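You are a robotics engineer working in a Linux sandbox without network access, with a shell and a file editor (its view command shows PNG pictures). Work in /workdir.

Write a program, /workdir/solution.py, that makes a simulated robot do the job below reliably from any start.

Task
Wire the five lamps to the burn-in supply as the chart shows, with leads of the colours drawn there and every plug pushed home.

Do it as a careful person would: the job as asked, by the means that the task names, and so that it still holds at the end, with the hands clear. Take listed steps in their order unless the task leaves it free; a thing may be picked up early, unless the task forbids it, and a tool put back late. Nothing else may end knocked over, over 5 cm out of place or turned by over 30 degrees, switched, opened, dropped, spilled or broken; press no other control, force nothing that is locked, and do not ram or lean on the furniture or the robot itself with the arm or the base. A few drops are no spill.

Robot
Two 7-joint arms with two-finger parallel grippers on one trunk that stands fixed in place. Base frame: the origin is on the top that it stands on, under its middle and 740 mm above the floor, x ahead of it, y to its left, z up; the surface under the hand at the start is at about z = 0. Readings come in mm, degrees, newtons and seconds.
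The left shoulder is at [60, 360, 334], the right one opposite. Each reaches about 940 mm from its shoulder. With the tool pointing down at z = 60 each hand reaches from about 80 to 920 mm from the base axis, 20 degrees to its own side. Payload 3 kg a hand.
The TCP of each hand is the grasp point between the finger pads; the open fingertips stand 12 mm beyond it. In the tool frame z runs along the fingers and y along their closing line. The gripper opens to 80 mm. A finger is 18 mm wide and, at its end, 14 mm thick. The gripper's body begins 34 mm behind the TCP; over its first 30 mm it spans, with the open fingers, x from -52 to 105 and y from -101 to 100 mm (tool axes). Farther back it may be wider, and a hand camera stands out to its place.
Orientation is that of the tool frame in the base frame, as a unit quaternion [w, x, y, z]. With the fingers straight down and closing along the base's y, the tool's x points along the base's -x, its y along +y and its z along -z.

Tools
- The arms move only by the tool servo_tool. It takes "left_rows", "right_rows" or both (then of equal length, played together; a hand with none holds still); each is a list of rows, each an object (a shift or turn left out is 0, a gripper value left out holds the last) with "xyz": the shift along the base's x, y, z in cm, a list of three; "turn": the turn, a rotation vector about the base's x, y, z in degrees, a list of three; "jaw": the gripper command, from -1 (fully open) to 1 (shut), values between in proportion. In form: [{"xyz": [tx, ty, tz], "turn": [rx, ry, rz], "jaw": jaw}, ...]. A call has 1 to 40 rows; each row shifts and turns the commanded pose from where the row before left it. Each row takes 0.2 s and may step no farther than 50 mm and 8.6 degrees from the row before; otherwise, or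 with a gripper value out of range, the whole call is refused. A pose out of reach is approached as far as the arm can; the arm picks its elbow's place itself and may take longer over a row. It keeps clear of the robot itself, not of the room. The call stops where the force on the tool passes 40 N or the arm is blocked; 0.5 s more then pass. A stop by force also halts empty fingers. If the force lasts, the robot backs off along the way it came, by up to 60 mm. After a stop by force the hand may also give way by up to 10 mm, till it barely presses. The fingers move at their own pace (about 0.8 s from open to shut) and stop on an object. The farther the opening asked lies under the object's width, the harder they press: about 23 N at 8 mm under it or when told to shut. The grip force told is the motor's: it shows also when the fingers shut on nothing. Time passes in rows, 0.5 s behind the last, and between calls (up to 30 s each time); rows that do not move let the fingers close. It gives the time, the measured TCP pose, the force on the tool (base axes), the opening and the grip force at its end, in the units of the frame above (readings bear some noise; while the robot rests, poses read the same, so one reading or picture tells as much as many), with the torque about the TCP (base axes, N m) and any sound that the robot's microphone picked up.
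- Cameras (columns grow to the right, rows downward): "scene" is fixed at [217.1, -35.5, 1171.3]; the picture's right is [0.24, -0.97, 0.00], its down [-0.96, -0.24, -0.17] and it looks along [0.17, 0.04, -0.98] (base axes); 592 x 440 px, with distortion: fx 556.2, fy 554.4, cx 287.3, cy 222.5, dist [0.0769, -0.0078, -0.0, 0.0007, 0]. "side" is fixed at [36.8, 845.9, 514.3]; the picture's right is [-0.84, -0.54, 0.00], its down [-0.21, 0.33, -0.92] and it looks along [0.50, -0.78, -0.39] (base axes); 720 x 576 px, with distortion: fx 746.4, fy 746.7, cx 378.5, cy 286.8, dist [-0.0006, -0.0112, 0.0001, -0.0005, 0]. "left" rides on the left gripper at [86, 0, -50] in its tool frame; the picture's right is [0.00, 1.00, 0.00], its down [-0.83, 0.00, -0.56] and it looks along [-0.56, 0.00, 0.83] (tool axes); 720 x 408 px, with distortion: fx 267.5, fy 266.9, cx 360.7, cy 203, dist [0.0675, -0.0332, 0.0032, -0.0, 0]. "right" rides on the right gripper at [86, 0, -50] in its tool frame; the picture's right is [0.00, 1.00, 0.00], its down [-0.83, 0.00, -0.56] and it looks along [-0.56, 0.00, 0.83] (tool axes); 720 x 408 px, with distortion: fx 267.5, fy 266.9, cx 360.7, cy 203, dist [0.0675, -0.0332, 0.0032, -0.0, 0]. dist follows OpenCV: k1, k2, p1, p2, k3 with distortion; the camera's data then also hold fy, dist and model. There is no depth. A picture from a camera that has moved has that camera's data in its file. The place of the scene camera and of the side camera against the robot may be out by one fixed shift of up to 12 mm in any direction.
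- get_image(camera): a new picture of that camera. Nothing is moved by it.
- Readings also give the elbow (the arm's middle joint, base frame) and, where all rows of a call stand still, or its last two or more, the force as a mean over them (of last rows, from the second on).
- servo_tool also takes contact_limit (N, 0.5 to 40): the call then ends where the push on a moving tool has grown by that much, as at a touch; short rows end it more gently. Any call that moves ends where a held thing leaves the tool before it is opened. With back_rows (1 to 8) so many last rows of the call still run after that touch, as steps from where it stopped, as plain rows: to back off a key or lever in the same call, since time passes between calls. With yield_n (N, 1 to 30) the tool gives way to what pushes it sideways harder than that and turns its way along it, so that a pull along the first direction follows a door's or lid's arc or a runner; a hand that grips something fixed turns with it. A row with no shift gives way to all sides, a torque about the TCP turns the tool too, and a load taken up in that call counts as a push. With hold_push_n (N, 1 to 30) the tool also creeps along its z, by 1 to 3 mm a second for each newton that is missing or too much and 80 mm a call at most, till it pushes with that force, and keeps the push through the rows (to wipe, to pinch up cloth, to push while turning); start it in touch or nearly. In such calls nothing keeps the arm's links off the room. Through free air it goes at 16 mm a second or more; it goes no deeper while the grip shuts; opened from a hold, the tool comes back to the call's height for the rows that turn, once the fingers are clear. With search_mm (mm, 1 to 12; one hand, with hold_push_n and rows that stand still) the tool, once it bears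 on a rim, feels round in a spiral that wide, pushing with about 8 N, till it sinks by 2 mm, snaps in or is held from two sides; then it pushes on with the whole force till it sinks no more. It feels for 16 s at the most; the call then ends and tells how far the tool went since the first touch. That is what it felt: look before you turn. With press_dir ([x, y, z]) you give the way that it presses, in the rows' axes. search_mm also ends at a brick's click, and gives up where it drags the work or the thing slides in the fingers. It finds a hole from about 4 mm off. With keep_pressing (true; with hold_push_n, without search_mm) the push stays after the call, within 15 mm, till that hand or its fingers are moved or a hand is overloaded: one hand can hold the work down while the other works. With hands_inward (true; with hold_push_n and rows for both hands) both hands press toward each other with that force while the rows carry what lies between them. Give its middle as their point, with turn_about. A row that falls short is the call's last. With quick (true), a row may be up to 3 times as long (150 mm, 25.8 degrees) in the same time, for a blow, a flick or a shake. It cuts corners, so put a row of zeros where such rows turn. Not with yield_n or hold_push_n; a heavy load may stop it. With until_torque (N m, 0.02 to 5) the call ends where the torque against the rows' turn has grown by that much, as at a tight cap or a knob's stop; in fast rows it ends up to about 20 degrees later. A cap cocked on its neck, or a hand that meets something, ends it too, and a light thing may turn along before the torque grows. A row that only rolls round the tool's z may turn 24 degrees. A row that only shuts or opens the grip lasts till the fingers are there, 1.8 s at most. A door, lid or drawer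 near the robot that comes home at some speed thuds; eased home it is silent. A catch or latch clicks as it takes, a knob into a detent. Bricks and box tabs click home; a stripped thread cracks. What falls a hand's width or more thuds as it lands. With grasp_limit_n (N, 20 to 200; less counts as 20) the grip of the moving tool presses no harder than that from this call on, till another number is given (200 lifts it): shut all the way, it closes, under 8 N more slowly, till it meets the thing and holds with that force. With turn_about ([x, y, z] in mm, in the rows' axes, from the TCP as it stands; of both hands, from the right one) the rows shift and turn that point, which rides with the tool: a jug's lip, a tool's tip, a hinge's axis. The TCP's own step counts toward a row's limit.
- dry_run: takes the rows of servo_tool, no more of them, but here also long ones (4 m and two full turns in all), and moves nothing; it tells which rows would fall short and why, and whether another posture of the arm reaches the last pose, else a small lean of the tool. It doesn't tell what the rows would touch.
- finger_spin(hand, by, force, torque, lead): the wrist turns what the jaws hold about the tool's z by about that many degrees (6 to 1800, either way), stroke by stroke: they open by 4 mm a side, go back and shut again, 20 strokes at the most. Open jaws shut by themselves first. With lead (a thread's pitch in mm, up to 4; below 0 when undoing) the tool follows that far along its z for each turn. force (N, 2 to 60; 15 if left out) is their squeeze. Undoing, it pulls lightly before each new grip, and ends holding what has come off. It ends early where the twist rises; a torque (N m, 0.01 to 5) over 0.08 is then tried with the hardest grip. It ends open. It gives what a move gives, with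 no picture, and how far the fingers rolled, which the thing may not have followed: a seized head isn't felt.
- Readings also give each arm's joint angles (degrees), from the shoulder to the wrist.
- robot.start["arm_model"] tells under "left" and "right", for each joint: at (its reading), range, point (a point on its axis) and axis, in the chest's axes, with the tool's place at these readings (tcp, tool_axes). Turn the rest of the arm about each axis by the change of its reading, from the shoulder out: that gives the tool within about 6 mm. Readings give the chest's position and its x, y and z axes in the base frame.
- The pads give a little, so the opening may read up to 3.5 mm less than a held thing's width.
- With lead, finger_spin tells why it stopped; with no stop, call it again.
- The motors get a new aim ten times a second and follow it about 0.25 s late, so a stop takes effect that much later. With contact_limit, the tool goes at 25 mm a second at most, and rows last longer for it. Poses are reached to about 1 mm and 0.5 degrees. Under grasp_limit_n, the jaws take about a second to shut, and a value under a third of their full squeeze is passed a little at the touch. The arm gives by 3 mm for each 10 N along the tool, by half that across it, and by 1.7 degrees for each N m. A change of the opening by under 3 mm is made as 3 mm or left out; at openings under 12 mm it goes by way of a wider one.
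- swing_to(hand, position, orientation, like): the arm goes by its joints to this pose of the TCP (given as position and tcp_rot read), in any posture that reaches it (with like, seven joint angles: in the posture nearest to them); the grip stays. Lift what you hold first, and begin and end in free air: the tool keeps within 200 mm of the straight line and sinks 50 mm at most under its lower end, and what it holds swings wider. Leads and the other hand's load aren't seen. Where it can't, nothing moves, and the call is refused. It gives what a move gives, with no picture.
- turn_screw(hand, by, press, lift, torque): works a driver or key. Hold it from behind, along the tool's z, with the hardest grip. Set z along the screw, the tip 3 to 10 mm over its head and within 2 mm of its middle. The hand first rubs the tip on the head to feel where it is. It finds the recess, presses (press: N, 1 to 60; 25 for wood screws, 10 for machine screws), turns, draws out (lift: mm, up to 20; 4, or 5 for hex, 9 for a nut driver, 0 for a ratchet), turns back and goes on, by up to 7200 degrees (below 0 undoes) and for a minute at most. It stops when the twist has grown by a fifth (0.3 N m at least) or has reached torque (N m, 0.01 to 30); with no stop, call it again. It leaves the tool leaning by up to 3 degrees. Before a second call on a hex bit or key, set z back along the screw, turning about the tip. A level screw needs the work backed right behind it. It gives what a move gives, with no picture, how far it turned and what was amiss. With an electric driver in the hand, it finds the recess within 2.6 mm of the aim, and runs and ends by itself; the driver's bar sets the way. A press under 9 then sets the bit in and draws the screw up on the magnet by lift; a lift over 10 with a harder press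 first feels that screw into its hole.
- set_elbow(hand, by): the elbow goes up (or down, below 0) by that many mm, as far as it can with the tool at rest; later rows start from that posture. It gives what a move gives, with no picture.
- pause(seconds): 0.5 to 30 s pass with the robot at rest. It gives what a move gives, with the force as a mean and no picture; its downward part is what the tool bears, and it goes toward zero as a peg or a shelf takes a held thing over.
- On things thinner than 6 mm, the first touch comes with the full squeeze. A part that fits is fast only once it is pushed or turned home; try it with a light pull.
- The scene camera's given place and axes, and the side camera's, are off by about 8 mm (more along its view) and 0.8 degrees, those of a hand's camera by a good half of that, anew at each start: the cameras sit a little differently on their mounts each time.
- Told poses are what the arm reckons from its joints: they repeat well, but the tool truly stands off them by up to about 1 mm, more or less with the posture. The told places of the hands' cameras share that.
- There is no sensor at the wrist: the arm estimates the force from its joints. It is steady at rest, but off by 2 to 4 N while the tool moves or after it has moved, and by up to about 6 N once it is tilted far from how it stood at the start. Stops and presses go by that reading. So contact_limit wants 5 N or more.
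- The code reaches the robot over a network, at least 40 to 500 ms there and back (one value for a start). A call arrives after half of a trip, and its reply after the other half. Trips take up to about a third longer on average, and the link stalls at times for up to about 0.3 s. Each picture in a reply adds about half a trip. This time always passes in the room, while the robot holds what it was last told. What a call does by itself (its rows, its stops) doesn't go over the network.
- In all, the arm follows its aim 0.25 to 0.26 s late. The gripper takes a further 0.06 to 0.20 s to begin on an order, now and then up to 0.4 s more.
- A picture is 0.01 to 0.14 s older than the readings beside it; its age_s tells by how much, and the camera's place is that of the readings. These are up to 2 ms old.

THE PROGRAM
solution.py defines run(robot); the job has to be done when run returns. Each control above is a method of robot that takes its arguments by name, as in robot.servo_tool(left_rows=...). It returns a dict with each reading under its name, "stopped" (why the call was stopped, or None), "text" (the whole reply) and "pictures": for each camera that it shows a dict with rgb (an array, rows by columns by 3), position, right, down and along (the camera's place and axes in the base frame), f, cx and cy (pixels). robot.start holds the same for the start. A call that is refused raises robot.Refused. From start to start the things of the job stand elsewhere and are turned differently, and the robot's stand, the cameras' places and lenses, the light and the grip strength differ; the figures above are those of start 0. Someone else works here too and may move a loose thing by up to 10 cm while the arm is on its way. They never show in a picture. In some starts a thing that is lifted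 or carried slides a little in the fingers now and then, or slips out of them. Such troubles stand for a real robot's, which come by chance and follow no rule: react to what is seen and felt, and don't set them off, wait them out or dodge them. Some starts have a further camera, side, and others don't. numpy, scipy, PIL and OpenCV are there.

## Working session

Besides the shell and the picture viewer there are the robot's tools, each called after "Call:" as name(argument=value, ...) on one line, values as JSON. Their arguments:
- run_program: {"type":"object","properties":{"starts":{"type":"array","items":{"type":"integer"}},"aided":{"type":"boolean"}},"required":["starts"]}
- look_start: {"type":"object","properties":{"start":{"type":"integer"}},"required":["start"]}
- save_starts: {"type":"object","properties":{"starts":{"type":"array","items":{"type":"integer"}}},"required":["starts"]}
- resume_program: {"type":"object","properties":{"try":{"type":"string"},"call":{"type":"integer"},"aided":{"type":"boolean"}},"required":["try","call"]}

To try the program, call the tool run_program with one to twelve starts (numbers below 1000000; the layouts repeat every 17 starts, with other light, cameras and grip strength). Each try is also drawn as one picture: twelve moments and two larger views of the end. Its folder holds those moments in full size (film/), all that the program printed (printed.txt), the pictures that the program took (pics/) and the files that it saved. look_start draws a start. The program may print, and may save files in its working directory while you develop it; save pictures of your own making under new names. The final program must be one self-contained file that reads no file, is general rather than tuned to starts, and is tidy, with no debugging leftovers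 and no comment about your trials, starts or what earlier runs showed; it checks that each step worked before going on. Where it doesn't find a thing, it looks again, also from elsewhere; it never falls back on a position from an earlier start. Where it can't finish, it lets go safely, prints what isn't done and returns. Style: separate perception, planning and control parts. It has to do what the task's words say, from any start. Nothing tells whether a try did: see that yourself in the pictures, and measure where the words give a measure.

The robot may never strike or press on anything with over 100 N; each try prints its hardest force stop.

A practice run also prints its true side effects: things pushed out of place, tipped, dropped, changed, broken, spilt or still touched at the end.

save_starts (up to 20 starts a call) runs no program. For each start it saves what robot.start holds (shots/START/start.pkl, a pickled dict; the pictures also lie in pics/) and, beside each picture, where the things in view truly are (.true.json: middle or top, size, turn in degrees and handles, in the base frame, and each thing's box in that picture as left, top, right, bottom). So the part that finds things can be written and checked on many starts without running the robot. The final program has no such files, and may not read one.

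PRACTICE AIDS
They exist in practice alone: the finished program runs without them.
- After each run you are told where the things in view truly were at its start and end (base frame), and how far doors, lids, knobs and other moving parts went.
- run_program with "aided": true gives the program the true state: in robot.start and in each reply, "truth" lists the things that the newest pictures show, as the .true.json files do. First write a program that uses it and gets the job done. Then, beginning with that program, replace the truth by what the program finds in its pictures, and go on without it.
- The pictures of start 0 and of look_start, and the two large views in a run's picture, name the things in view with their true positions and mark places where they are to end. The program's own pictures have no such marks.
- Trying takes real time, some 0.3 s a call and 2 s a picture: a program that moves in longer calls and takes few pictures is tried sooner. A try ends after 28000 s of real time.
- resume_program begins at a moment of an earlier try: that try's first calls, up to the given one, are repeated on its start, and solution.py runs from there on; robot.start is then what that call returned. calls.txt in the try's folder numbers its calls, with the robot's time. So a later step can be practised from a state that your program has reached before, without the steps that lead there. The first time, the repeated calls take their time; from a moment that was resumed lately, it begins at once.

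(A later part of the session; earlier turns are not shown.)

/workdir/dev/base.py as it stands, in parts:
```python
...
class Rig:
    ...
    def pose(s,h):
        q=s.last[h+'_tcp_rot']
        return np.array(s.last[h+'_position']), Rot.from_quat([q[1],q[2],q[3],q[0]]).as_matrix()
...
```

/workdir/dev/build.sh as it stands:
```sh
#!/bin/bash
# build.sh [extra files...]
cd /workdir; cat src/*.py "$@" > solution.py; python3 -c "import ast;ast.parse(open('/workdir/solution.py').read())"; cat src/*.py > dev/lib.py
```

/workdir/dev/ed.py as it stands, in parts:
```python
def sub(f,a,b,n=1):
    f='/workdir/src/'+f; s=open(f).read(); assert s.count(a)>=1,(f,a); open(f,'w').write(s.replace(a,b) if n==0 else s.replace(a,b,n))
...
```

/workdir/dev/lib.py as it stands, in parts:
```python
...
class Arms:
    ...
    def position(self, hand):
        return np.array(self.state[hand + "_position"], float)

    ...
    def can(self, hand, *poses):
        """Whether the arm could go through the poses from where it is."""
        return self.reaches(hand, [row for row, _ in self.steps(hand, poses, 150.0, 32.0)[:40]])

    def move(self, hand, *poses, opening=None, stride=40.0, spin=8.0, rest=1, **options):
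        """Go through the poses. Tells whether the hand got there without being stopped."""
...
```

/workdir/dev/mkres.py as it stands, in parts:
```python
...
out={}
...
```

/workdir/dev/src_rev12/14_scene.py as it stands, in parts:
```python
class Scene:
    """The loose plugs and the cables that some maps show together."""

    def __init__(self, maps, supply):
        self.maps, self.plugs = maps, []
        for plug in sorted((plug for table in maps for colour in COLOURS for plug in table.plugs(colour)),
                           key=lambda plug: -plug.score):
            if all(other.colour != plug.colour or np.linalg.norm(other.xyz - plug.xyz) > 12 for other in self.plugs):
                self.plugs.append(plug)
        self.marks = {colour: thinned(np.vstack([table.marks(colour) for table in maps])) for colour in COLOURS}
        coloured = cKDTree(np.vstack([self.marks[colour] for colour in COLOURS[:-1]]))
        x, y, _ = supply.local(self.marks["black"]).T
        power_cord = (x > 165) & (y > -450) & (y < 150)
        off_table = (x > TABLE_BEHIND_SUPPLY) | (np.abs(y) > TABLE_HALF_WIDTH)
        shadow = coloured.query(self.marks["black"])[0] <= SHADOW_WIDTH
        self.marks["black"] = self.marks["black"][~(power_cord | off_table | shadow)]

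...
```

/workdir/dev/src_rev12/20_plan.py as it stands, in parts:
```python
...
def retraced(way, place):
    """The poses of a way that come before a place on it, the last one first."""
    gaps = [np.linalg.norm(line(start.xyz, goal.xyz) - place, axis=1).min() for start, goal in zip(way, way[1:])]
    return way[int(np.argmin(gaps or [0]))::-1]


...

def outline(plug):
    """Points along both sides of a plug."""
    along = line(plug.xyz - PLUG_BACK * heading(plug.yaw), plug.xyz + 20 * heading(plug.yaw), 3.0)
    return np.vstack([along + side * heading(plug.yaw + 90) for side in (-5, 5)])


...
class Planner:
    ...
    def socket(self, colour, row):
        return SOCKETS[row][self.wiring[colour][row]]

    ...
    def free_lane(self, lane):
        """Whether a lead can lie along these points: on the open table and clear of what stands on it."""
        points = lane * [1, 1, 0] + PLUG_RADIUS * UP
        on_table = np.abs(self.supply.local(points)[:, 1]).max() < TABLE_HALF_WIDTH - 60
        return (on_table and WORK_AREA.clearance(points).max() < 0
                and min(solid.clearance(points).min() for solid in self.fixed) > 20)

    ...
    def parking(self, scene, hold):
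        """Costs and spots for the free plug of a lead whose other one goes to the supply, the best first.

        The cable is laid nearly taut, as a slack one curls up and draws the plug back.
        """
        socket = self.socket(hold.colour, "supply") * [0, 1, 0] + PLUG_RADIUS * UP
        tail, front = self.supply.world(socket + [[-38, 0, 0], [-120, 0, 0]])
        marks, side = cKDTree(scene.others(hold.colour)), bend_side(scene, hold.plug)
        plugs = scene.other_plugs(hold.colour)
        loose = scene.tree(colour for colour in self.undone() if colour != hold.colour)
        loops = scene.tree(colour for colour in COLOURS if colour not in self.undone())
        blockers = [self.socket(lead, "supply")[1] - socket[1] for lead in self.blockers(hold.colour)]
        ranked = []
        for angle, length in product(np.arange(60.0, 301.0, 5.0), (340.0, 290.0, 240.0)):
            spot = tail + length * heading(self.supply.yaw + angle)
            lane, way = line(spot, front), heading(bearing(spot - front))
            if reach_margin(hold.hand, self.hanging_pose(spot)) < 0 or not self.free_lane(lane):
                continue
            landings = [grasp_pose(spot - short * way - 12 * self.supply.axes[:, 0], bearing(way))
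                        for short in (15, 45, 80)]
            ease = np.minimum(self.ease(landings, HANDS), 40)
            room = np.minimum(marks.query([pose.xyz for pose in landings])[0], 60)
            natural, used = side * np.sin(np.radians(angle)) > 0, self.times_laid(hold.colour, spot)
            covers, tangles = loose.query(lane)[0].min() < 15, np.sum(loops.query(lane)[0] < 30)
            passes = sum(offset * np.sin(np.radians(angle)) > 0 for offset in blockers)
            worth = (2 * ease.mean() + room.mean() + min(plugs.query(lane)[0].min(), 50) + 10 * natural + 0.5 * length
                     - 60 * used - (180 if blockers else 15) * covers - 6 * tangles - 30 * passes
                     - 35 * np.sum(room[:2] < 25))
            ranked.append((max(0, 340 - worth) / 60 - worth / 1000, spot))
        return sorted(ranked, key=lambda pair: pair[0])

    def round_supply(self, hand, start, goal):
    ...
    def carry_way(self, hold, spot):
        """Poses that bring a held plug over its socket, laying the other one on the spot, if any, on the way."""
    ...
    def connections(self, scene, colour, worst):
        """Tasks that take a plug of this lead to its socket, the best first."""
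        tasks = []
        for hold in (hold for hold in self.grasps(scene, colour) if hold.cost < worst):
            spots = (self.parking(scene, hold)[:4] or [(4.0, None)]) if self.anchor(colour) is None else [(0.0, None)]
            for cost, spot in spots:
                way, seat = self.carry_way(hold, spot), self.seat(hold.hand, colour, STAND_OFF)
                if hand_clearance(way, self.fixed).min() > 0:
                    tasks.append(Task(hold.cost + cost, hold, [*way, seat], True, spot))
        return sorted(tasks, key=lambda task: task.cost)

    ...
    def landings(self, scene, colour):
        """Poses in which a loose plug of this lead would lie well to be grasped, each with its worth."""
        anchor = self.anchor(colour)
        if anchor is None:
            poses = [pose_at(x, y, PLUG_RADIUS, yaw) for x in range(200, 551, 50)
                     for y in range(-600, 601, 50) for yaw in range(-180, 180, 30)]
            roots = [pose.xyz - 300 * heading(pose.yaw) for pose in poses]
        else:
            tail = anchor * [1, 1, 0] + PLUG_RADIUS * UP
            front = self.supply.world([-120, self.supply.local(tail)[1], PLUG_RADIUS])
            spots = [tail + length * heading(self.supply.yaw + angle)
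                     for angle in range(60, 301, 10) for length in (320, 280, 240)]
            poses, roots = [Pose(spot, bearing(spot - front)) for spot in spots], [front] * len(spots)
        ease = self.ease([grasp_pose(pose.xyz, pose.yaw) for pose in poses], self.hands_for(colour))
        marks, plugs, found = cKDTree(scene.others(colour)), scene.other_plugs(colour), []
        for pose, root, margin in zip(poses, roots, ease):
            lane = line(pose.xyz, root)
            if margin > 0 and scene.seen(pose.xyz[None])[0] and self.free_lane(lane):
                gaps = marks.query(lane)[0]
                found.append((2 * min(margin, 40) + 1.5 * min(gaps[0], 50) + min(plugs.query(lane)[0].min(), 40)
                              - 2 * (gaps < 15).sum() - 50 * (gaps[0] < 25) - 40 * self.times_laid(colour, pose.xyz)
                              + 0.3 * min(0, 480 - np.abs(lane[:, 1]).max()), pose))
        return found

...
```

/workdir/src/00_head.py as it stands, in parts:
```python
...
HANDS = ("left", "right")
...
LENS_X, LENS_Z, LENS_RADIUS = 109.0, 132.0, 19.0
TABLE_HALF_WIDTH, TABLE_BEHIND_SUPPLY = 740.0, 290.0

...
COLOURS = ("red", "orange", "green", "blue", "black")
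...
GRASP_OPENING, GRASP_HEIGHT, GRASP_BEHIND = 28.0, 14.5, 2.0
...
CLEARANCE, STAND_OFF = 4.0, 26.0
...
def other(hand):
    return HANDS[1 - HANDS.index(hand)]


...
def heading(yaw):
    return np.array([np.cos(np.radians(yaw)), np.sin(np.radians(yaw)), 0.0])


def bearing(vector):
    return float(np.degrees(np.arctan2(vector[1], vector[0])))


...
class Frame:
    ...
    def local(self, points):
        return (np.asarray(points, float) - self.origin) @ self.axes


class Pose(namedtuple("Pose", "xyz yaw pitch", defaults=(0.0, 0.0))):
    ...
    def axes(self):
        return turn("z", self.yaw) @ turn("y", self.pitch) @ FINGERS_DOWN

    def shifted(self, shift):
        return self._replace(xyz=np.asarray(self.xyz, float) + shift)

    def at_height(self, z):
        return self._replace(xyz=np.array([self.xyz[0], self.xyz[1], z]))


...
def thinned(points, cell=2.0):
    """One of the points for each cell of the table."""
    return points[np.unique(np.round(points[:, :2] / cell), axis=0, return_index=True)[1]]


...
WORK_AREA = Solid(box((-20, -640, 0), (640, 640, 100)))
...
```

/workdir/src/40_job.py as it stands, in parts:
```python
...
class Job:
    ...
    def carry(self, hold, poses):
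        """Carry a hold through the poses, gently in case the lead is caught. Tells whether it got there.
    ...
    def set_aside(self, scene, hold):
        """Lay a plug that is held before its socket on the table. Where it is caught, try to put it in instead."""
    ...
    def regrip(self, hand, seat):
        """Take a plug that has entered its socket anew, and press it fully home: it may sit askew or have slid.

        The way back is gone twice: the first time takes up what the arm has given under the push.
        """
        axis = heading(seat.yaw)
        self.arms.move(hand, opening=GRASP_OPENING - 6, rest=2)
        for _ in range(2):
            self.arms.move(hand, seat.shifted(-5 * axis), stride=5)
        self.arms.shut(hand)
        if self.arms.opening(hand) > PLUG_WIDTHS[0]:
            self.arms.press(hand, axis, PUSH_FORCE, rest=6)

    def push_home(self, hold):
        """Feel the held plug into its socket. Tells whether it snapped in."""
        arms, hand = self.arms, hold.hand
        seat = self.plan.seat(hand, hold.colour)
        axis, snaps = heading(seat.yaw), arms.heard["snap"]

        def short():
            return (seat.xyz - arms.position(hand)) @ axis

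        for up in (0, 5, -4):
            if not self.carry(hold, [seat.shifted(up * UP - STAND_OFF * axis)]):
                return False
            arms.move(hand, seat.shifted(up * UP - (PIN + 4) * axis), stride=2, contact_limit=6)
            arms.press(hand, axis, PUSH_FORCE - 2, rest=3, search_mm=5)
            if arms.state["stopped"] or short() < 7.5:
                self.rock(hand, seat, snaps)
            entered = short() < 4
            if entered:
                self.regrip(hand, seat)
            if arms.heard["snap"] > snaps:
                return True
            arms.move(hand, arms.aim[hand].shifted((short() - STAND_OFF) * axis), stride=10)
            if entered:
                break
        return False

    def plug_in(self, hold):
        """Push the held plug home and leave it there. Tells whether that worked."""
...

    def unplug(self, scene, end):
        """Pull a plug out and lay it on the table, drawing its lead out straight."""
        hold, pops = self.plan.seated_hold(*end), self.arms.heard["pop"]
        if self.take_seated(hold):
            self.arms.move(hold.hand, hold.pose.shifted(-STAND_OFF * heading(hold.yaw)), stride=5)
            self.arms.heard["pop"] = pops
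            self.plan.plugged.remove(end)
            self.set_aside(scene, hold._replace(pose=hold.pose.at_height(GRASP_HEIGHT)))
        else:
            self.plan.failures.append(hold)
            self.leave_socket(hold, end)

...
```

```bash
cd /workdir; python3 - <<'E'
exec(open('/workdir/dev/ed.py').read())
# false marks
sub('14_scene.py','''        self.marks = {colour: thinned(np.vstack([table.marks(colour) for table in maps])) for colour in COLOURS}
''','''        self.marks = {}
        for colour in COLOURS:
            marks = thinned(np.vstack([table.marks(colour) for table in maps]))
            self.marks[colour] = marks[on_open_table(supply, marks)]
''')
sub('14_scene.py','''        off_table = (x > TABLE_BEHIND_SUPPLY) | (np.abs(y) > TABLE_HALF_WIDTH)
''','')
sub('14_scene.py','~(power_cord | off_table | shadow)','~(power_cord | shadow)')
sub('14_scene.py','''            if all(other.colour != plug.colour or np.linalg.norm(other.xyz - plug.xyz) > 12 for other in self.plugs):
''','''            known = any(old.colour == plug.colour and np.linalg.norm(old.xyz - plug.xyz) <= 12 for old in self.plugs)
            if not known and on_open_table(supply, plug.xyz):
''')
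sub('14_scene.py','''class Scene:
''','''def on_open_table(supply, points, margin=0.0):
    """Which of the points lie on the table, short of what is stored along its back."""
    x, y, _ = supply.local(points).T
    return (x < TABLE_BEHIND_SUPPLY) & (np.abs(y) < TABLE_HALF_WIDTH - margin)


class Scene:
''')
sub('00_head.py','740.0, 290.0','740.0, 275.0')
sub('20_plan.py','''        on_table = np.abs(self.supply.local(points)[:, 1]).max() < TABLE_HALF_WIDTH - 60
        return (on_table and WORK_AREA''','''        return (on_open_table(self.supply, points, 60.0).all() and WORK_AREA''')
# parking
sub('20_plan.py','product(np.arange(60.0, 301.0, 5.0), (340.0, 290.0, 240.0))','product(np.arange(60.0, 301.0, 2.5), np.arange(240.0, 341.0, 25.0))')
sub('20_plan.py','''spot - short * way - 12 * self.supply.axes[:, 0], bearing(way))
                        for short in (15, 45, 80)]
            ease = np.minimum(self.ease(landings, HANDS), 40)
''','''spot - short * way - 14 * self.supply.axes[:, 0], bearing(way))
                        for short in (10, 28, 46)]
            comfort = comfort_of(self.ease(landings, HANDS)).mean()
''')
sub('20_plan.py','worth = (2 * ease.mean() + room','worth = (comfort + room')
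sub('20_plan.py','35 * np.sum(room[:2] < 25))','25 * np.sum(room[:2] < 20))')
sub('20_plan.py','''        return sorted(ranked, key=lambda pair: pair[0])
''','''        return sorted(ranked, key=lambda pair: pair[0])[:16:4]
''')
sub('20_plan.py','"""Costs and spots for the free plug of a lead whose other one goes to the supply, the best first.','"""A few costs and spots for the free plug of a lead whose other one goes to the supply, the best first.')
sub('20_plan.py','self.parking(scene, hold)[:4] or','self.parking(scene, hold) or')
sub('20_plan.py','found.append((2 * min(margin, 40) + 1.5','found.append((comfort_of(margin) + 1.5')
sub('20_plan.py','''def outline(plug):''','''def comfort_of(ease):
    """The worth of a place for a plug that the hand can take by so many mm. A plug lands up to 25 mm off its aim."""
    return 2 * np.minimum(ease, 40) + 3 * np.minimum(ease - 25, 0)


def outline(plug):''')
# push
sub('40_job.py','''            entered = short() < 4
            if entered:
                self.regrip(hand, seat)
            if arms.heard["snap"] > snaps:
                return True
            arms.move(hand, arms.aim[hand].shifted((short() - STAND_OFF) * axis), stride=10)
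            if entered:
                break
''','''            if arms.heard["snap"] > snaps:
                self.regrip(hand, seat)
                return True
            slid = short() < 4
            arms.move(hand, arms.aim[hand].shifted((short() - STAND_OFF) * axis), stride=10)
            if slid:
                break
''')
sub('40_job.py','Take a plug that has entered its socket anew, and press it fully home: it may sit askew or have slid.','Take a plug that has snapped in anew, and press it fully home: it may sit askew in the fingers.')
# re-park
sub('40_job.py','''    def unplug(self, scene, end):
        """Pull a plug out and lay it on the table, drawing its lead out straight."""
''','''    def park_anew(self, scene, hold):
        """Lift a lead by the plug that is held before its socket, and lay its other plug elsewhere.

        Tells whether the hand is then back before the socket.
        """
        for _, spot in self.plan.parking(scene, hold):
            way = self.plan.carry_way(hold, spot)
            if self.arms.can(hold.hand, *way):
                self.plan.used_spots.append((hold.colour, spot))
                return self.carry(hold, way) or self.carry(
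                    hold, retraced([hold.pose, *way], self.arms.position(hold.hand)))
        return False

    def unplug(self, scene, end):
        """Pull a plug out. A lead that is stuck is laid out afresh and plugged in again; any other is set aside."""
''')
sub('40_job.py','''            self.arms.move(hold.hand, hold.pose.shifted(-STAND_OFF * heading(hold.yaw)), stride=5)
            self.arms.heard["pop"] = pops
            self.plan.plugged.remove(end)
            self.set_aside(scene, hold._replace(pose=hold.pose.at_height(GRASP_HEIGHT)))
''','''            hold = hold._replace(pose=hold.pose.shifted(-STAND_OFF * heading(hold.yaw)))
            self.arms.move(hold.hand, hold.pose, stride=5)
            self.arms.heard["pop"] = pops
            self.plan.plugged.remove(end)
            afresh = hold.colour in self.plan.stuck and end[1] == "supply" and self.park_anew(scene, hold)
            if not (afresh and self.plug_in(hold)):
                self.set_aside(scene, hold._replace(pose=hold.pose.at_height(GRASP_HEIGHT)))
''')
E
dev/build.sh dev/debug.py; sed -n '/def unplug/,/def leave_socket/p' src/40_job.py; awk 'length>120' src/*.py; cat dev/mkres.py dev/x_go.py; grep -n "UNPLUG" -B3 runs/049_start219/log.txt | head -8 | cut -c1-150; grep -n "UNPLUG" -B3 runs/049_start209/log.txt | head -8 | cut -c1-150;  grep -n "UNPLUG" -B3 runs/048_start202/log.txt | head -8 | cut -c1-150
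```

```text
    def unplug(self, scene, end):
        """Pull a plug out. A lead that is stuck is laid out afresh and plugged in again; any other is set aside."""
        hold, pops = self.plan.seated_hold(*end), self.arms.heard["pop"]
        if self.take_seated(hold):
            hold = hold._replace(pose=hold.pose.shifted(-STAND_OFF * heading(hold.yaw)))
            self.arms.move(hold.hand, hold.pose, stride=5)
            self.arms.heard["pop"] = pops
            self.plan.plugged.remove(end)
            afresh = hold.colour in self.plan.stuck and end[1] == "supply" and self.park_anew(scene, hold)
            if not (afresh and self.plug_in(hold)):
                self.set_aside(scene, hold._replace(pose=hold.pose.at_height(GRASP_HEIGHT)))
        else:
            self.plan.failures.append(hold)
            self.leave_socket(hold, end)

    def leave_socket(self, hold, end):
# mkres.py RUN:CALL ... -> x_state.py : resumed(robot) gives a Job as it stood at that call
from replay import *; import sys
out={}
for a in sys.argv[1:]:
    run,call=a.split(':'); call=int(call); plan,m,L,scene,n=replay(run)
    v=View([s for s in L if 'study_chart' in s['by']][-1]['pic']); ch=find_chart(v); pl=[]; clock=None
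    for l in open(f'/workdir/runs/{run}/log.txt'):
        k=re.match(r'  #(\d+)',l)
        if k and int(k[1])>call: break
        t=re.search(r' t=(\d+)',l)
        if t: clock=int(t[1])
        if l.startswith('   pushed ') and l.strip().endswith(' 1'):
            c=l.split()[1]; pl.append((c,'lamp' if (c,'supply') in pl else 'supply'))
    f=lambda F:(float(F.origin[0]),float(F.origin[1]),float(F.yaw))
    out[clock]=({h:m[h].tolist() for h in HANDS},{h:f(plan.supplies[h]) for h in HANDS},f(ch),plan.wiring,pl)
open('x_state.py','w').write(f'''

_STATES = {out!r}
def resumed(robot):
    mounts, sups, chart, wiring, plugged = _STATES[min(_STATES, key=lambda t: abs(t - robot.start["clock"]))]
    job = Job(robot)
    job.arms.mounts = {{h: np.array(m) for h, m in mounts.items()}}
    job.plan = Planner({{h: Frame(*s) for h, s in sups.items()}}, Frame(*chart), wiring)
    job.plan.plugged = list(plugged)
    job.last_hand = min(HANDS, key=lambda h: abs(job.arms.position(h)[1]))
    return job
''')
print(list(out))


def run(robot):
    job = resumed(robot); job.study = lambda: None
    try:
        job.work()
    except (GiveUp, robot.Refused) as trouble:
        print(f"Not done: {trouble}.", job.plan.undone())
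    job.withdraw()
146-  #129 image right shot31
147-  #130 swing r t=454 p=[169.9, -770.2, 560.1] F=[0.2, 0.6, -0.2] w=79.8 j=[-72, -22, -2, 108, -1, 94, -44] head pan, tilt: [-9.4, 61.1]
148- scene [('green', 447.0, -474.0, 15, 0.91, 67), ('black', 194.0, 37.0, 92, 0.91, 31), ('red', 407.0, 103.0, -22, 0.91, 67), ('red', 376.0, 62.0, -
149:UNPLUG ('orange', 'supply')
--
662-  #561 image left shot105
663-  #562 swing l t=1820 p=[170.5, 769.9, 559.8] F=[0.5, -3.3, 0.2] w=80.0 j=[-70, -22, -4, 108, -1, 94, -44] head pan, tilt: [-9.4, 61.1] stops so f
664- scene [('blue', 378.0, 191.0, 9, 0.91, 67), ('blue', 381.0, 144.0, 8, 0.91, 67), ('red', 406.0, 102.0, -21, 0.9, 67), ('red', 375.0, 61.0, -24, 0
278-  #240 image right shot47
279-  #241 swing r t=839 p=[169.5, -770.0, 559.4] F=[0.2, 0.7, -0.6] w=79.9 j=[-74, -22, -1, 108, 0, 94, -44]
280- scene [('black', 110.0, 149.0, 102, 0.94, 64), ('green', 281.0, 224.0, 48, 0.93, 63), ('orange', 415.0, -430.0, -15, 0.88, 67), ('orange', 426.0,
281:UNPLUG ('black', 'supply')
146-  #129 image right shot31
147-  #130 swing r t=480 p=[169.8, -769.7, 560.2] F=[-0.2, -0.5, 0.2] w=80.0 j=[-74, -22, -1, 108, 0, 94, -45]
148- scene [('blue', 375.0, 191.0, 7, 0.91, 67), ('red', 405.0, 101.0, -22, 0.91, 67), ('black', 192.0, 37.0, 94, 0.9, 31), ('red', 375.0, 60.0, -25, 
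149:UNPLUG ('orange', 'supply')
```

```bash
cd /workdir; python3 - <<'E'
exec(open('/workdir/dev/ed.py').read())
sub('40_job.py','''            if not (afresh and self.plug_in(hold)):
                self.set_aside(scene, hold._replace(pose=hold.pose.at_height(GRASP_HEIGHT)))
''','''            if afresh and self.plug_in(hold):
                self.plan.stuck = []
            else:
                self.set_aside(scene, hold._replace(pose=hold.pose.at_height(GRASP_HEIGHT)))
''')
E
dev/build.sh; cd dev; python3 mkres.py 049_start219:130; cd ..; dev/build.sh dev/x_state.py dev/x_go.py dev/debug.py
```

```text
[454]
```

Call:
resume_program(try="049_start219", call=130)

```text
start 219: the program ran to its end; ended at 1830 s after 467 calls; force stops 0; side effects: none; picture: runs/050_start219/film.png
truly, at the start (base frame, mm): red lead middle [282.0, 126.0, 4.0]; red plug middle [406.0, 101.0, 7.0], turned -113.0 degrees; red plug middle [374.0, 59.0, 7.0], turned -107.0 degrees; blue lead middle [262.0, 157.0, 3.0]; blue plug middle [378.0, 189.0, 7.0], turned -85.0 degrees; blue plug middle [381.0, 144.0, 7.0], turned -87.0 degrees; green lead middle [386.0, -461.0, 4.0]; green plug middle [493.0, -421.0, 7.0], turned -73.0 degrees; green plug middle [506.0, -463.0, 7.0], turned -73.0 degrees; black lead middle [288.0, 360.0, 3.0]; black plug middle [408.0, 356.0, 7.0], turned -102.0 degrees; black plug middle [398.0, 313.0, 7.0], turned -103.0 degrees; orange lead middle [305.0, -431.0, 3.0]; orange plug middle [425.0, -434.0, 7.0], turned -102.0 degrees; orange plug middle [416.0, -477.0, 7.0], turned -102.0 degrees; wiring chart middle [553.0, 274.0, 133.0], turned -93.0 degrees
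truly, at the end (base frame, mm): red lead middle [281.0, -23.0, 41.0]; red plug middle [396.0, -85.0, 98.0], turned -90.0 degrees; red plug middle [316.0, -20.0, 40.0], turned 90.0 degrees; blue lead middle [266.0, -22.0, 36.0]; blue plug middle [396.0, -20.0, 98.0], turned -175.0 degrees; blue plug middle [316.0, -85.0, 40.0], turned -90.0 degrees; green lead middle [267.0, -255.0, 35.0]; green plug middle [396.0, -280.0, 98.0], turned 90.0 degrees; green plug middle [316.0, -150.0, 40.0], turned -90.0 degrees; black lead middle [275.0, -143.0, 37.0]; black plug middle [316.0, -215.0, 40.0], turned -90.0 degrees; black plug middle [396.0, -150.0, 98.0], turned -38.0 degrees; orange lead middle [300.0, -219.0, 58.0]; orange plug middle [396.0, -215.0, 98.0], turned -90.0 degrees; orange plug middle [315.0, -280.0, 40.0], turned 96.0 degrees
UNPLUG ('orange', 'supply')
inspect 0
gaps black:-1.3 orange:-1.2 green:0.3 blue:-1.2 red:-0.7
inspect 0
gaps black:-1.0 orange:-1.0 green:0.1 blue:-0.5 red:-0.7
done in 12 clock 1826
real time 706 cpu 38
```

```bash
cd /workdir; dev/build.sh dev/debug.py; cp -r src dev/src_rev13
```

```text
(no output)
```

Call:
run_program(starts=[236,253,226,211,212,218,232,249,230,222,221,214])

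```text
start 236: the program ran to its end; ended at 1945 s after 593 calls; force stops 1, the hardest at 40 N; side effects: none; picture: runs/051_start236/film.png
truly, at the start (base frame, mm): red lead middle [282.0, 126.0, 4.0]; red plug middle [406.0, 101.0, 7.0], turned -113.0 degrees; red plug middle [374.0, 59.0, 7.0], turned -107.0 degrees; blue lead middle [262.0, 157.0, 3.0]; blue plug middle [378.0, 189.0, 7.0], turned -85.0 degrees; blue plug middle [381.0, 144.0, 7.0], turned -87.0 degrees; green lead middle [386.0, -461.0, 4.0]; green plug middle [493.0, -421.0, 7.0], turned -73.0 degrees; green plug middle [506.0, -463.0, 7.0], turned -73.0 degrees; black lead middle [288.0, 360.0, 3.0]; black plug middle [408.0, 356.0, 7.0], turned -102.0 degrees; black plug middle [398.0, 313.0, 7.0], turned -103.0 degrees; orange lead middle [305.0, -431.0, 3.0]; orange plug middle [425.0, -434.0, 7.0], turned -102.0 degrees; orange plug middle [416.0, -477.0, 7.0], turned -102.0 degrees; wiring chart middle [553.0, 274.0, 133.0], turned -93.0 degrees
truly, at the end (base frame, mm): red lead middle [286.0, -9.0, 37.0]; red plug middle [316.0, -20.0, 40.0], turned 90.0 degrees; red plug middle [396.0, -85.0, 98.0], turned -90.0 degrees; blue lead middle [270.0, -6.0, 48.0]; blue plug middle [316.0, -85.0, 40.0], turned -90.0 degrees; blue plug middle [396.0, -20.0, 98.0], turned 80.0 degrees; green lead middle [285.0, -171.0, 58.0]; green plug middle [396.0, -280.0, 98.0], turned -90.0 degrees; green plug middle [316.0, -150.0, 40.0], turned -90.0 degrees; black lead middle [276.0, -144.0, 40.0]; black plug middle [316.0, -215.0, 40.0], turned -90.0 degrees; black plug middle [396.0, -150.0, 98.0], turned -89.0 degrees; orange lead middle [255.0, -232.0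, 41.0]; orange plug middle [396.0, -215.0, 98.0], turned -91.0 degrees; orange plug middle [316.0, -280.0, 40.0], turned -80.0 degrees
MISSED green
FAILED push black
MISSED green
inspect 0
gaps black:-0.1 orange:-0.1 green:-0.0 blue:-0.2 red:-0.0
done in 19 clock 1939
real time 1129 cpu 68

start 253: the program ran to its end; ended at 1729 s after 495 calls; force stops 1, the hardest at 40 N; side effects: none; picture: runs/051_start253/film.png
truly, at the start (base frame, mm): red lead middle [282.0, 126.0, 4.0]; red plug middle [406.0, 101.0, 7.0], turned -113.0 degrees; red plug middle [374.0, 59.0, 7.0], turned -107.0 degrees; blue lead middle [262.0, 157.0, 3.0]; blue plug middle [378.0, 189.0, 7.0], turned -85.0 degrees; blue plug middle [381.0, 144.0, 7.0], turned -87.0 degrees; green lead middle [386.0, -461.0, 4.0]; green plug middle [493.0, -421.0, 7.0], turned -73.0 degrees; green plug middle [506.0, -463.0, 7.0], turned -73.0 degrees; black lead middle [288.0, 360.0, 3.0]; black plug middle [408.0, 356.0, 7.0], turned -102.0 degrees; black plug middle [398.0, 313.0, 7.0], turned -103.0 degrees; orange lead middle [305.0, -431.0, 3.0]; orange plug middle [425.0, -434.0, 7.0], turned -102.0 degrees; orange plug middle [416.0, -477.0, 7.0], turned -102.0 degrees; wiring chart middle [553.0, 274.0, 133.0], turned -93.0 degrees
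truly, at the end (base frame, mm): red lead middle [289.0, -12.0, 45.0]; red plug middle [316.0, -20.0, 40.0], turned 90.0 degrees; red plug middle [396.0, -85.0, 98.0], turned -90.0 degrees; blue lead middle [271.0, -7.0, 43.0]; blue plug middle [316.0, -85.0, 40.0], turned -90.0 degrees; blue plug middle [396.0, -20.0, 98.0], turned -42.0 degrees; green lead middle [266.0, -240.0, 58.0]; green plug middle [396.0, -280.0, 98.0], turned -90.0 degrees; green plug middle [316.0, -150.0, 40.0], turned -90.0 degrees; black lead middle [274.0, -137.0, 40.0]; black plug middle [316.0, -215.0, 40.0], turned -90.0 degrees; black plug middle [396.0, -150.0, 98.0], turned 69.0 degrees; orange lead middle [317.0, -303.0, 55.0]; orange plug middle [396.0, -215.0, 98.0], turned -90.0 degrees; orange plug middle [316.0, -280.0, 40.0], turned 92.0 degrees
FAILED push orange
inspect 0
gaps black:-0.9 orange:-0.8 green:-0.7 blue:-0.6 red:-0.4
done in 15 clock 1723
real time 993 cpu 53

start 226: the program ran to its end; ended at 1237 s after 391 calls; force stops 0; side effects: none; picture: runs/051_start226/film.png
truly, at the start (base frame, mm): red lead middle [237.0, 158.0, 3.0]; red plug middle [337.0, 224.0, 7.0], turned -67.0 degrees; red plug middle [354.0, 184.0, 7.0], turned -67.0 degrees; blue lead middle [280.0, 302.0, 3.0]; blue plug middle [399.0, 314.0, 7.0], turned -95.0 degrees; blue plug middle [396.0, 270.0, 7.0], turned -95.0 degrees; green lead middle [325.0, -279.0, 3.0]; green plug middle [447.0, -266.0, 7.0], turned -106.0 degrees; green plug middle [435.0, -308.0, 7.0], turned -107.0 degrees; black lead middle [293.0, 432.0, 3.0]; black plug middle [413.0, 443.0, 7.0], turned -95.0 degrees; black plug middle [409.0, 400.0, 7.0], turned -95.0 degrees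; orange lead middle [306.0, -379.0, 3.0]; orange plug middle [426.0, -387.0, 7.0], turned -104.0 degrees; orange plug middle [415.0, -430.0, 7.0], turned -104.0 degrees; wiring chart middle [597.0, 272.0, 133.0], turned -82.0 degrees
truly, at the end (base frame, mm): red lead middle [264.0, 21.0, 38.0]; red plug middle [316.0, 80.0, 40.0], turned -90.0 degrees; red plug middle [396.0, 15.0, 98.0], turned 90.0 degrees; blue lead middle [270.0, 85.0, 38.0]; blue plug middle [396.0, 80.0, 98.0], turned 90.0 degrees; blue plug middle [316.0, 15.0, 40.0], turned -90.0 degrees; green lead middle [266.0, -130.0, 44.0]; green plug middle [396.0, -180.0, 98.0], turned -90.0 degrees; green plug middle [316.0, -50.0, 40.0], turned -90.0 degrees; black lead middle [271.0, -37.0, 45.0]; black plug middle [316.0, -115.0, 40.0], turned -90.0 degrees; black plug middle [396.0, -50.0, 98.0], turned -87.0 degrees; orange lead middle [290.0, -194.0, 39.0]; orange plug middle [316.0, -180.0, 40.0], turned -90.0 degrees; orange plug middle [396.0, -115.0, 98.0], turned 90.0 degrees
inspect 0
gaps red:-0.4 blue:-0.5 green:-0.7 black:-1.0 orange:-0.1
done in 11 clock 1231
real time 751 cpu 34

start 211: the program ran to its end; ended at 1270 s after 387 calls; force stops 0; side effects: none; picture: runs/051_start211/film.png
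truly, at the start (base frame, mm): red lead middle [410.0, 177.0, 3.0]; red plug middle [514.0, 222.0, 7.0], turned -64.0 degrees; red plug middle [533.0, 182.0, 7.0], turned -64.0 degrees; blue lead middle [268.0, 258.0, 3.0]; blue plug middle [382.0, 296.0, 7.0], turned -82.0 degrees; blue plug middle [388.0, 252.0, 7.0], turned -82.0 degrees; green lead middle [349.0, -257.0, 3.0]; green plug middle [469.0, -269.0, 7.0], turned -106.0 degrees; green plug middle [457.0, -311.0, 7.0], turned -106.0 degrees; black lead middle [285.0, 351.0, 3.0]; black plug middle [402.0, 380.0, 7.0], turned -87.0 degrees; black plug middle [404.0, 336.0, 7.0], turned -87.0 degrees; orange lead middle [427.0, -369.0, 3.0]; orange plug middle [537.0, -320.0, 7.0], turned -76.0 degrees; orange plug middle [547.0, -362.0, 7.0], turned -76.0 degrees; wiring chart middle [713.0, 342.0, 133.0], turned -90.0 degrees
truly, at the end (base frame, mm): red lead middle [307.0, 32.0, 37.0]; red plug middle [366.0, 80.0, 40.0], turned -90.0 degrees; red plug middle [446.0, 15.0, 98.0], turned 13.0 degrees; blue lead middle [328.0, 81.0, 40.0]; blue plug middle [446.0, 80.0, 98.0], turned 90.0 degrees; blue plug middle [366.0, 15.0, 40.0], turned -90.0 degrees; green lead middle [313.0, -133.0, 52.0]; green plug middle [446.0, -180.0, 98.0], turned 163.0 degrees; green plug middle [366.0, -50.0, 40.0], turned 91.0 degrees; black lead middle [310.0, -47.0, 40.0]; black plug middle [446.0, -50.0, 98.0], turned -172.0 degrees; black plug middle [366.0, -115.0, 40.0], turned -90.0 degrees; orange lead middle [323.0, -102.0, 55.0]; orange plug middle [446.0, -115.0, 98.0], turned 90.0 degrees; orange plug middle [366.0, -180.0, 40.0], turned -90.0 degrees
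inspect 0
gaps red:-0.5 blue:0.0 green:0.4 black:-0.0 orange:0.4
done in 11 clock 1265
real time 800 cpu 37

start 212: the program ran to its end; ended at 1194 s after 385 calls; force stops 0; side effects: none; picture: runs/051_start212/film.png
truly, at the start (base frame, mm): red lead middle [228.0, 96.0, 3.0]; red plug middle [306.0, 187.0, 7.0], turned -51.0 degrees; red plug middle [334.0, 153.0, 7.0], turned -51.0 degrees; blue lead middle [297.0, 226.0, 3.0]; blue plug middle [395.0, 296.0, 7.0], turned -65.0 degrees; blue plug middle [413.0, 256.0, 7.0], turned -65.0 degrees; green lead middle [459.0, -267.0, 3.0]; green plug middle [583.0, -268.0, 7.0], turned -122.0 degrees; green plug middle [560.0, -306.0, 7.0], turned -122.0 degrees; black lead middle [263.0, 437.0, 3.0]; black plug middle [380.0, 406.0, 7.0], turned -116.0 degrees; black plug middle [361.0, 366.0, 7.0], turned -116.0 degrees; orange lead middle [323.0, -461.0, 3.0]; orange plug middle [430.0, -407.0, 7.0], turned -74.0 degrees; orange plug middle [443.0, -449.0, 7.0], turned -74.0 degrees; wiring chart middle [689.0, 354.0, 133.0], turned -97.0 degrees
truly, at the end (base frame, mm): red lead middle [322.0, 17.0, 38.0]; red plug middle [446.0, 15.0, 98.0], turned -92.0 degrees; red plug middle [366.0, 80.0, 40.0], turned 90.0 degrees; blue lead middle [316.0, 82.0, 39.0]; blue plug middle [446.0, 80.0, 98.0], turned 90.0 degrees; blue plug middle [366.0, 15.0, 40.0], turned -90.0 degrees; green lead middle [313.0, -144.0, 37.0]; green plug middle [446.0, -180.0, 98.0], turned 89.0 degrees; green plug middle [366.0, -50.0, 40.0], turned -90.0 degrees; black lead middle [320.0, -38.0, 40.0]; black plug middle [366.0, -115.0, 40.0], turned -90.0 degrees; black plug middle [446.0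, -50.0, 98.0], turned 87.0 degrees; orange lead middle [337.0, -191.0, 38.0]; orange plug middle [366.0, -180.0, 40.0], turned -90.0 degrees; orange plug middle [446.0, -115.0, 98.0], turned 89.0 degrees
inspect 0
gaps red:0.1 blue:-0.2 black:-0.4 orange:-0.1 green:-0.2
done in 11 clock 1189
real time 737 cpu 34

start 218: the program ran to its end; ended at 1239 s after 392 calls; force stops 0; side effects: none; picture: runs/051_start218/film.png
truly, at the start (base frame, mm): red lead middle [335.0, 313.0, 3.0]; red plug middle [445.0, 264.0, 7.0], turned -125.0 degrees; red plug middle [420.0, 228.0, 7.0], turned -125.0 degrees; blue lead middle [408.0, 245.0, 5.0]; blue plug middle [518.0, 285.0, 7.0], turned -78.0 degrees; blue plug middle [527.0, 242.0, 7.0], turned -78.0 degrees; green lead middle [477.0, -282.0, 3.0]; green plug middle [596.0, -264.0, 7.0], turned -92.0 degrees; green plug middle [595.0, -308.0, 7.0], turned -92.0 degrees; black lead middle [283.0, 386.0, 4.0]; black plug middle [371.0, 468.0, 7.0], turned -58.0 degrees; black plug middle [395.0, 429.0, 7.0], turned -57.0 degrees; orange lead middle [322.0, -424.0, 3.0]; orange plug middle [426.0, -362.0, 7.0], turned -70.0 degrees; orange plug middle [441.0, -403.0, 7.0], turned -70.0 degrees; wiring chart middle [671.0, 431.0, 133.0], turned -92.0 degrees
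truly, at the end (base frame, mm): red lead middle [353.0, 148.0, 37.0]; red plug middle [366.0, 130.0, 40.0], turned -90.0 degrees; red plug middle [446.0, 65.0, 98.0], turned 90.0 degrees; blue lead middle [309.0, 105.0, 44.0]; blue plug middle [366.0, 65.0, 40.0], turned -90.0 degrees; blue plug middle [446.0, 130.0, 98.0], turned 30.0 degrees; green lead middle [309.0, -97.0, 37.0]; green plug middle [366.0, 0.0, 40.0], turned -90.0 degrees; green plug middle [446.0, -130.0, 98.0], turned -90.0 degrees; black lead middle [325.0, 14.0, 39.0]; black plug middle [366.0, -65.0, 40.0], turned -90.0 degrees; black plug middle [446.0, 0.0, 98.0], turned -82.0 degrees; orange lead middle [343.0, -141.0, 40.0]; orange plug middle [366.0, -130.0, 40.0], turned -90.0 degrees; orange plug middle [446.0, -65.0, 98.0], turned 100.0 degrees
FAILED push orange
inspect 0
gaps black:-0.3 orange:-0.5 green:-0.1 blue:-0.1 red:0.1
done in 11 clock 1235
real time 763 cpu 33

start 232: the program ran to its end; ended at 1199 s after 368 calls; force stops 0; side effects: none; picture: runs/051_start232/film.png
truly, at the start (base frame, mm): red lead middle [257.0, 167.0, 4.0]; red plug middle [361.0, 226.0, 7.0], turned -74.0 degrees; red plug middle [373.0, 184.0, 7.0], turned -74.0 degrees; blue lead middle [168.0, 155.0, 3.0]; blue plug middle [279.0, 199.0, 7.0], turned -79.0 degrees; blue plug middle [288.0, 155.0, 7.0], turned -79.0 degrees; green lead middle [314.0, -265.0, 4.0]; green plug middle [421.0, -290.0, 7.0], turned -123.0 degrees; green plug middle [420.0, -336.0, 7.0], turned -119.0 degrees; black lead middle [355.0, 253.0, 3.0]; black plug middle [448.0, 278.0, 7.0], turned -53.0 degrees; black plug middle [475.0, 243.0, 7.0], turned -53.0 degrees; orange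 lead middle [372.0, -308.0, 3.0]; orange plug middle [483.0, -355.0, 7.0], turned -124.0 degrees; orange plug middle [458.0, -391.0, 7.0], turned -123.0 degrees; wiring chart middle [636.0, 306.0, 133.0], turned -86.0 degrees
truly, at the end (base frame, mm): red lead middle [257.0, 14.0, 37.0]; red plug middle [316.0, 80.0, 40.0], turned -90.0 degrees; red plug middle [396.0, 15.0, 98.0], turned -90.0 degrees; blue lead middle [277.0, 92.0, 41.0]; blue plug middle [316.0, 15.0, 40.0], turned -90.0 degrees; blue plug middle [396.0, 80.0, 98.0], turned -90.0 degrees; green lead middle [266.0, -151.0, 37.0]; green plug middle [396.0, -180.0, 98.0], turned 90.0 degrees; green plug middle [316.0, -50.0, 40.0], turned -90.0 degrees; black lead middle [330.0, -136.0, 66.0]; black plug middle [396.0, -50.0, 98.0], turned 90.0 degrees; black plug middle [316.0, -115.0, 40.0], turned -90.0 degrees; orange lead middle [270.0, -111.0, 37.0]; orange plug middle [316.0, -180.0, 40.0], turned -90.0 degrees; orange plug middle [396.0, -115.0, 98.0], turned -90.0 degrees
inspect 0
gaps orange:-0.1 green:-0.4 black:0.1 red:-0.7 blue:-0.7
done in 10 clock 1194
real time 772 cpu 42

start 249: the program ran to its end; ended at 1752 s after 556 calls; force stops 1, the hardest at 40 N; side effects: none; picture: runs/051_start249/film.png
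truly, at the start (base frame, mm): red lead middle [257.0, 167.0, 4.0]; red plug middle [360.0, 226.0, 7.0], turned -74.0 degrees; red plug middle [373.0, 184.0, 7.0], turned -74.0 degrees; blue lead middle [168.0, 155.0, 3.0]; blue plug middle [279.0, 199.0, 7.0], turned -79.0 degrees; blue plug middle [288.0, 156.0, 7.0], turned -79.0 degrees; green lead middle [314.0, -265.0, 4.0]; green plug middle [421.0, -290.0, 7.0], turned -123.0 degrees; green plug middle [420.0, -336.0, 7.0], turned -119.0 degrees; black lead middle [355.0, 253.0, 3.0]; black plug middle [448.0, 278.0, 7.0], turned -53.0 degrees; black plug middle [475.0, 243.0, 7.0], turned -53.0 degrees; orange lead middle [372.0, -308.0, 3.0]; orange plug middle [483.0, -355.0, 7.0], turned -124.0 degrees; orange plug middle [458.0, -391.0, 7.0], turned -123.0 degrees; wiring chart middle [636.0, 306.0, 133.0], turned -86.0 degrees
truly, at the end (base frame, mm): red lead middle [259.0, 12.0, 37.0]; red plug middle [316.0, 80.0, 40.0], turned -90.0 degrees; red plug middle [396.0, 15.0, 98.0], turned -90.0 degrees; blue lead middle [275.0, 93.0, 43.0]; blue plug middle [316.0, 15.0, 40.0], turned -90.0 degrees; blue plug middle [396.0, 80.0, 98.0], turned -90.0 degrees; green lead middle [302.0, -86.0, 51.0]; green plug middle [396.0, -180.0, 98.0], turned 90.0 degrees; green plug middle [316.0, -50.0, 40.0], turned -90.0 degrees; black lead middle [312.0, -138.0, 64.0]; black plug middle [315.0, -115.0, 39.0], turned -87.0 degrees; orange lead middle [301.0, -181.0, 54.0]; orange plug middle [316.0, -180.0, 40.0], turned -90.0 degrees; orange plug middle [396.0, -115.0, 98.0], turned 90.0 degrees
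inspect 0
gaps orange:0.1 black:None green:0.0 red:-0.2 blue:-0.3
inspect 0
gaps orange:1.0 black:1.3 green:-0.1 red:-0.5 blue:-0.4
inspect 0
gaps orange:-0.0 black:0.6 green:-0.0 red:-0.4 blue:-0.4
done in 11 clock 1747
real time 1018 cpu 53

start 230: the program ran to its end; ended at 2589 s after 746 calls; force stops 0; side effects: none; picture: runs/051_start230/film.png
truly, at the start (base frame, mm): red lead middle [311.0, 131.0, 3.0]; red plug middle [429.0, 106.0, 7.0], turned -112.0 degrees; red plug middle [412.0, 66.0, 7.0], turned -112.0 degrees; blue lead middle [253.0, 204.0, 3.0]; blue plug middle [369.0, 231.0, 7.0], turned -87.0 degrees; blue plug middle [372.0, 188.0, 7.0], turned -90.0 degrees; green lead middle [429.0, -466.0, 3.0]; green plug middle [525.0, -466.0, 7.0], turned -68.0 degrees; green plug middle [542.0, -506.0, 7.0], turned -68.0 degrees; black lead middle [252.0, 275.0, 3.0]; black plug middle [366.0, 314.0, 7.0], turned -82.0 degrees; black plug middle [372.0, 270.0, 7.0], turned -82.0 degrees; orange lead middle [329.0, -526.0, 3.0]; orange plug middle [444.0, -489.0, 7.0], turned -83.0 degrees; orange plug middle [449.0, -533.0, 7.0], turned -83.0 degrees; wiring chart middle [636.0, 228.0, 133.0], turned -81.0 degrees
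truly, at the end (base frame, mm): red lead middle [289.0, -5.0, 37.0]; red plug middle [316.0, -20.0, 40.0], turned 90.0 degrees; red plug middle [395.0, -85.0, 97.0], turned 90.0 degrees; blue lead middle [276.0, -21.0, 43.0]; blue plug middle [396.0, -20.0, 98.0], turned 104.0 degrees; blue plug middle [313.0, -85.0, 38.0], turned 90.0 degrees; green lead middle [321.0, -154.0, 60.0]; green plug middle [316.0, -150.0, 40.0], turned -90.0 degrees; green plug middle [396.0, -280.0, 98.0], turned -90.0 degrees; black lead middle [271.0, -141.0, 30.0]; black plug middle [316.0, -215.0, 40.0], turned -90.0 degrees; black plug middle [396.0, -150.0, 97.0], turned 90.0 degrees; orange lead middle [278.0, -200.0, 51.0]; orange plug middle [316.0, -280.0, 40.0], turned -92.0 degrees; orange plug middle [396.0, -215.0, 98.0], turned 90.0 degrees
FAILED push blue
FAILED push blue
FAILED push blue
FAILED push blue
inspect 0
gaps black:-0.5 orange:-0.3 green:-0.1 blue:2.9 red:-0.4
inspect 0
gaps black:-0.4 orange:-0.3 green:0.2 blue:3.0 red:-0.1
inspect 0
gaps black:-0.4 orange:-0.4 green:0.2 blue:3.0 red:-0.2
done in 17 clock 2584
Pressed, but not seen to be home in the supply: blue
real time 1624 cpu 71

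start 222: the program ran to its end; ended at 1182 s after 385 calls; force stops 0; side effects: none; picture: runs/051_start222/film.png
truly, at the start (base frame, mm): red lead middle [338.0, 140.0, 3.0]; red plug middle [441.0, 202.0, 7.0], turned -70.0 degrees; red plug middle [457.0, 160.0, 7.0], turned -70.0 degrees; blue lead middle [284.0, 329.0, 3.0]; blue plug middle [402.0, 310.0, 7.0], turned -110.0 degrees; blue plug middle [387.0, 268.0, 7.0], turned -110.0 degrees; green lead middle [449.0, -272.0, 3.0]; green plug middle [572.0, -262.0, 7.0], turned -109.0 degrees; green plug middle [558.0, -304.0, 7.0], turned -109.0 degrees; black lead middle [310.0, 426.0, 3.0]; black plug middle [430.0, 439.0, 7.0], turned -94.0 degrees; black plug middle [426.0, 395.0, 7.0], turned -94.0 degrees; orange lead middle [311.0, -394.0, 3.0]; orange plug middle [431.0, -395.0, 7.0], turned -101.0 degrees; orange plug middle [423.0, -439.0, 7.0], turned -101.0 degrees; wiring chart middle [670.0, 254.0, 133.0], turned -79.0 degrees
truly, at the end (base frame, mm): red lead middle [323.0, 0.0, 40.0]; red plug middle [446.0, 15.0, 98.0], turned 90.0 degrees; red plug middle [366.0, 80.0, 40.0], turned -90.0 degrees; blue lead middle [319.0, 82.0, 36.0]; blue plug middle [446.0, 80.0, 98.0], turned 89.0 degrees; blue plug middle [366.0, 15.0, 40.0], turned -90.0 degrees; green lead middle [310.0, -145.0, 44.0]; green plug middle [446.0, -180.0, 98.0], turned 90.0 degrees; green plug middle [366.0, -50.0, 40.0], turned -90.0 degrees; black lead middle [320.0, -36.0, 44.0]; black plug middle [366.0, -115.0, 40.0], turned -90.0 degrees; black plug middle [446.0, -50.0, 98.0], turned 90.0 degrees; orange lead middle [337.0, -192.0, 39.0]; orange plug middle [366.0, -180.0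, 40.0], turned -90.0 degrees; orange plug middle [446.0, -115.0, 98.0], turned 90.0 degrees
inspect 0
gaps red:-0.4 blue:-0.2 black:-0.2 orange:0.1 green:-0.1
done in 11 clock 1177
real time 759 cpu 34

start 221: the program ran to its end; ended at 1080 s after 360 calls; force stops 0; side effects: none; picture: runs/051_start221/film.png
truly, at the start (base frame, mm): red lead middle [230.0, 157.0, 3.0]; red plug middle [345.0, 193.0, 7.0], turned -83.0 degrees; red plug middle [350.0, 149.0, 7.0], turned -83.0 degrees; blue lead middle [259.0, 241.0, 3.0]; blue plug middle [354.0, 315.0, 7.0], turned -62.0 degrees; blue plug middle [374.0, 276.0, 7.0], turned -62.0 degrees; green lead middle [352.0, -315.0, 3.0]; green plug middle [469.0, -289.0, 7.0], turned -88.0 degrees; green plug middle [471.0, -333.0, 7.0], turned -88.0 degrees; black lead middle [357.0, 345.0, 3.0]; black plug middle [458.0, 375.0, 7.0], turned -61.0 degrees; black plug middle [479.0, 336.0, 7.0], turned -61.0 degrees; orange lead middle [349.0, -501.0, 3.0]; orange plug middle [433.0, -415.0, 7.0], turned -55.0 degrees; orange plug middle [458.0, -451.0, 7.0], turned -55.0 degrees; wiring chart middle [676.0, 331.0, 133.0], turned -82.0 degrees
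truly, at the end (base frame, mm): red lead middle [315.0, 19.0, 36.0]; red plug middle [366.0, 80.0, 40.0], turned -90.0 degrees; red plug middle [446.0, 15.0, 98.0], turned 56.0 degrees; blue lead middle [312.0, 81.0, 38.0]; blue plug middle [446.0, 80.0, 98.0], turned 99.0 degrees; blue plug middle [366.0, 15.0, 40.0], turned -90.0 degrees; green lead middle [313.0, -146.0, 37.0]; green plug middle [446.0, -180.0, 98.0], turned 90.0 degrees; green plug middle [366.0, -50.0, 40.0], turned -90.0 degrees; black lead middle [328.0, -35.0, 50.0]; black plug middle [366.0, -115.0, 40.0], turned -90.0 degrees; black plug middle [446.0, -50.0, 98.0], turned -90.0 degrees; orange lead middle [345.0, -195.0, 36.0]; orange plug middle [366.0, -180.0, 40.0], turned -90.0 degrees; orange plug middle [446.0, -115.0, 98.0], turned 89.0 degrees
inspect 0
gaps red:-0.3 blue:-0.3 green:-0.2 black:-0.3 orange:-0.3
done in 10 clock 1076
real time 683 cpu 25

start 214: the program ran to its end; ended at 1367 s after 410 calls; force stops 0; side effects: none; picture: runs/051_start214/film.png
truly, at the start (base frame, mm): red lead middle [407.0, 240.0, 3.0]; red plug middle [520.0, 290.0, 7.0], turned -87.0 degrees; red plug middle [522.0, 246.0, 7.0], turned -87.0 degrees; blue lead middle [280.0, 275.0, 4.0]; blue plug middle [387.0, 329.0, 7.0], turned -70.0 degrees; blue plug middle [400.0, 288.0, 7.0], turned -74.0 degrees; green lead middle [463.0, -309.0, 3.0]; green plug middle [582.0, -328.0, 7.0], turned -110.0 degrees; green plug middle [567.0, -370.0, 7.0], turned -110.0 degrees; black lead middle [340.0, 352.0, 3.0]; black plug middle [433.0, 428.0, 7.0], turned -61.0 degrees; black plug middle [455.0, 390.0, 7.0], turned -61.0 degrees; orange lead middle [374.0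, -275.0, 4.0]; orange plug middle [491.0, -314.0, 7.0], turned -128.0 degrees; orange plug middle [464.0, -348.0, 7.0], turned -128.0 degrees; wiring chart middle [692.0, 317.0, 133.0], turned -96.0 degrees
truly, at the end (base frame, mm): red lead middle [351.0, 96.0, 38.0]; red plug middle [446.0, 15.0, 98.0], turned 90.0 degrees; red plug middle [366.0, 80.0, 40.0], turned -90.0 degrees; blue lead middle [326.0, 88.0, 29.0]; blue plug middle [366.0, 15.0, 40.0], turned -90.0 degrees; blue plug middle [446.0, 80.0, 98.0], turned 90.0 degrees; green lead middle [315.0, -140.0, 46.0]; green plug middle [446.0, -180.0, 98.0], turned -65.0 degrees; green plug middle [366.0, -50.0, 40.0], turned -90.0 degrees; black lead middle [309.0, -91.0, 39.0]; black plug middle [366.0, -115.0, 40.0], turned -90.0 degrees; black plug middle [446.0, -50.0, 98.0], turned 90.0 degrees; orange lead middle [345.0, -196.0, 41.0]; orange plug middle [446.0, -115.0, 98.0], turned 90.0 degrees; orange plug middle [366.0, -180.0, 40.0], turned 93.0 degrees
inspect 0
gaps black:-0.7 orange:-0.7 green:-0.4 red:-0.2 blue:-0.3
done in 12 clock 1362
real time 826 cpu 39
```

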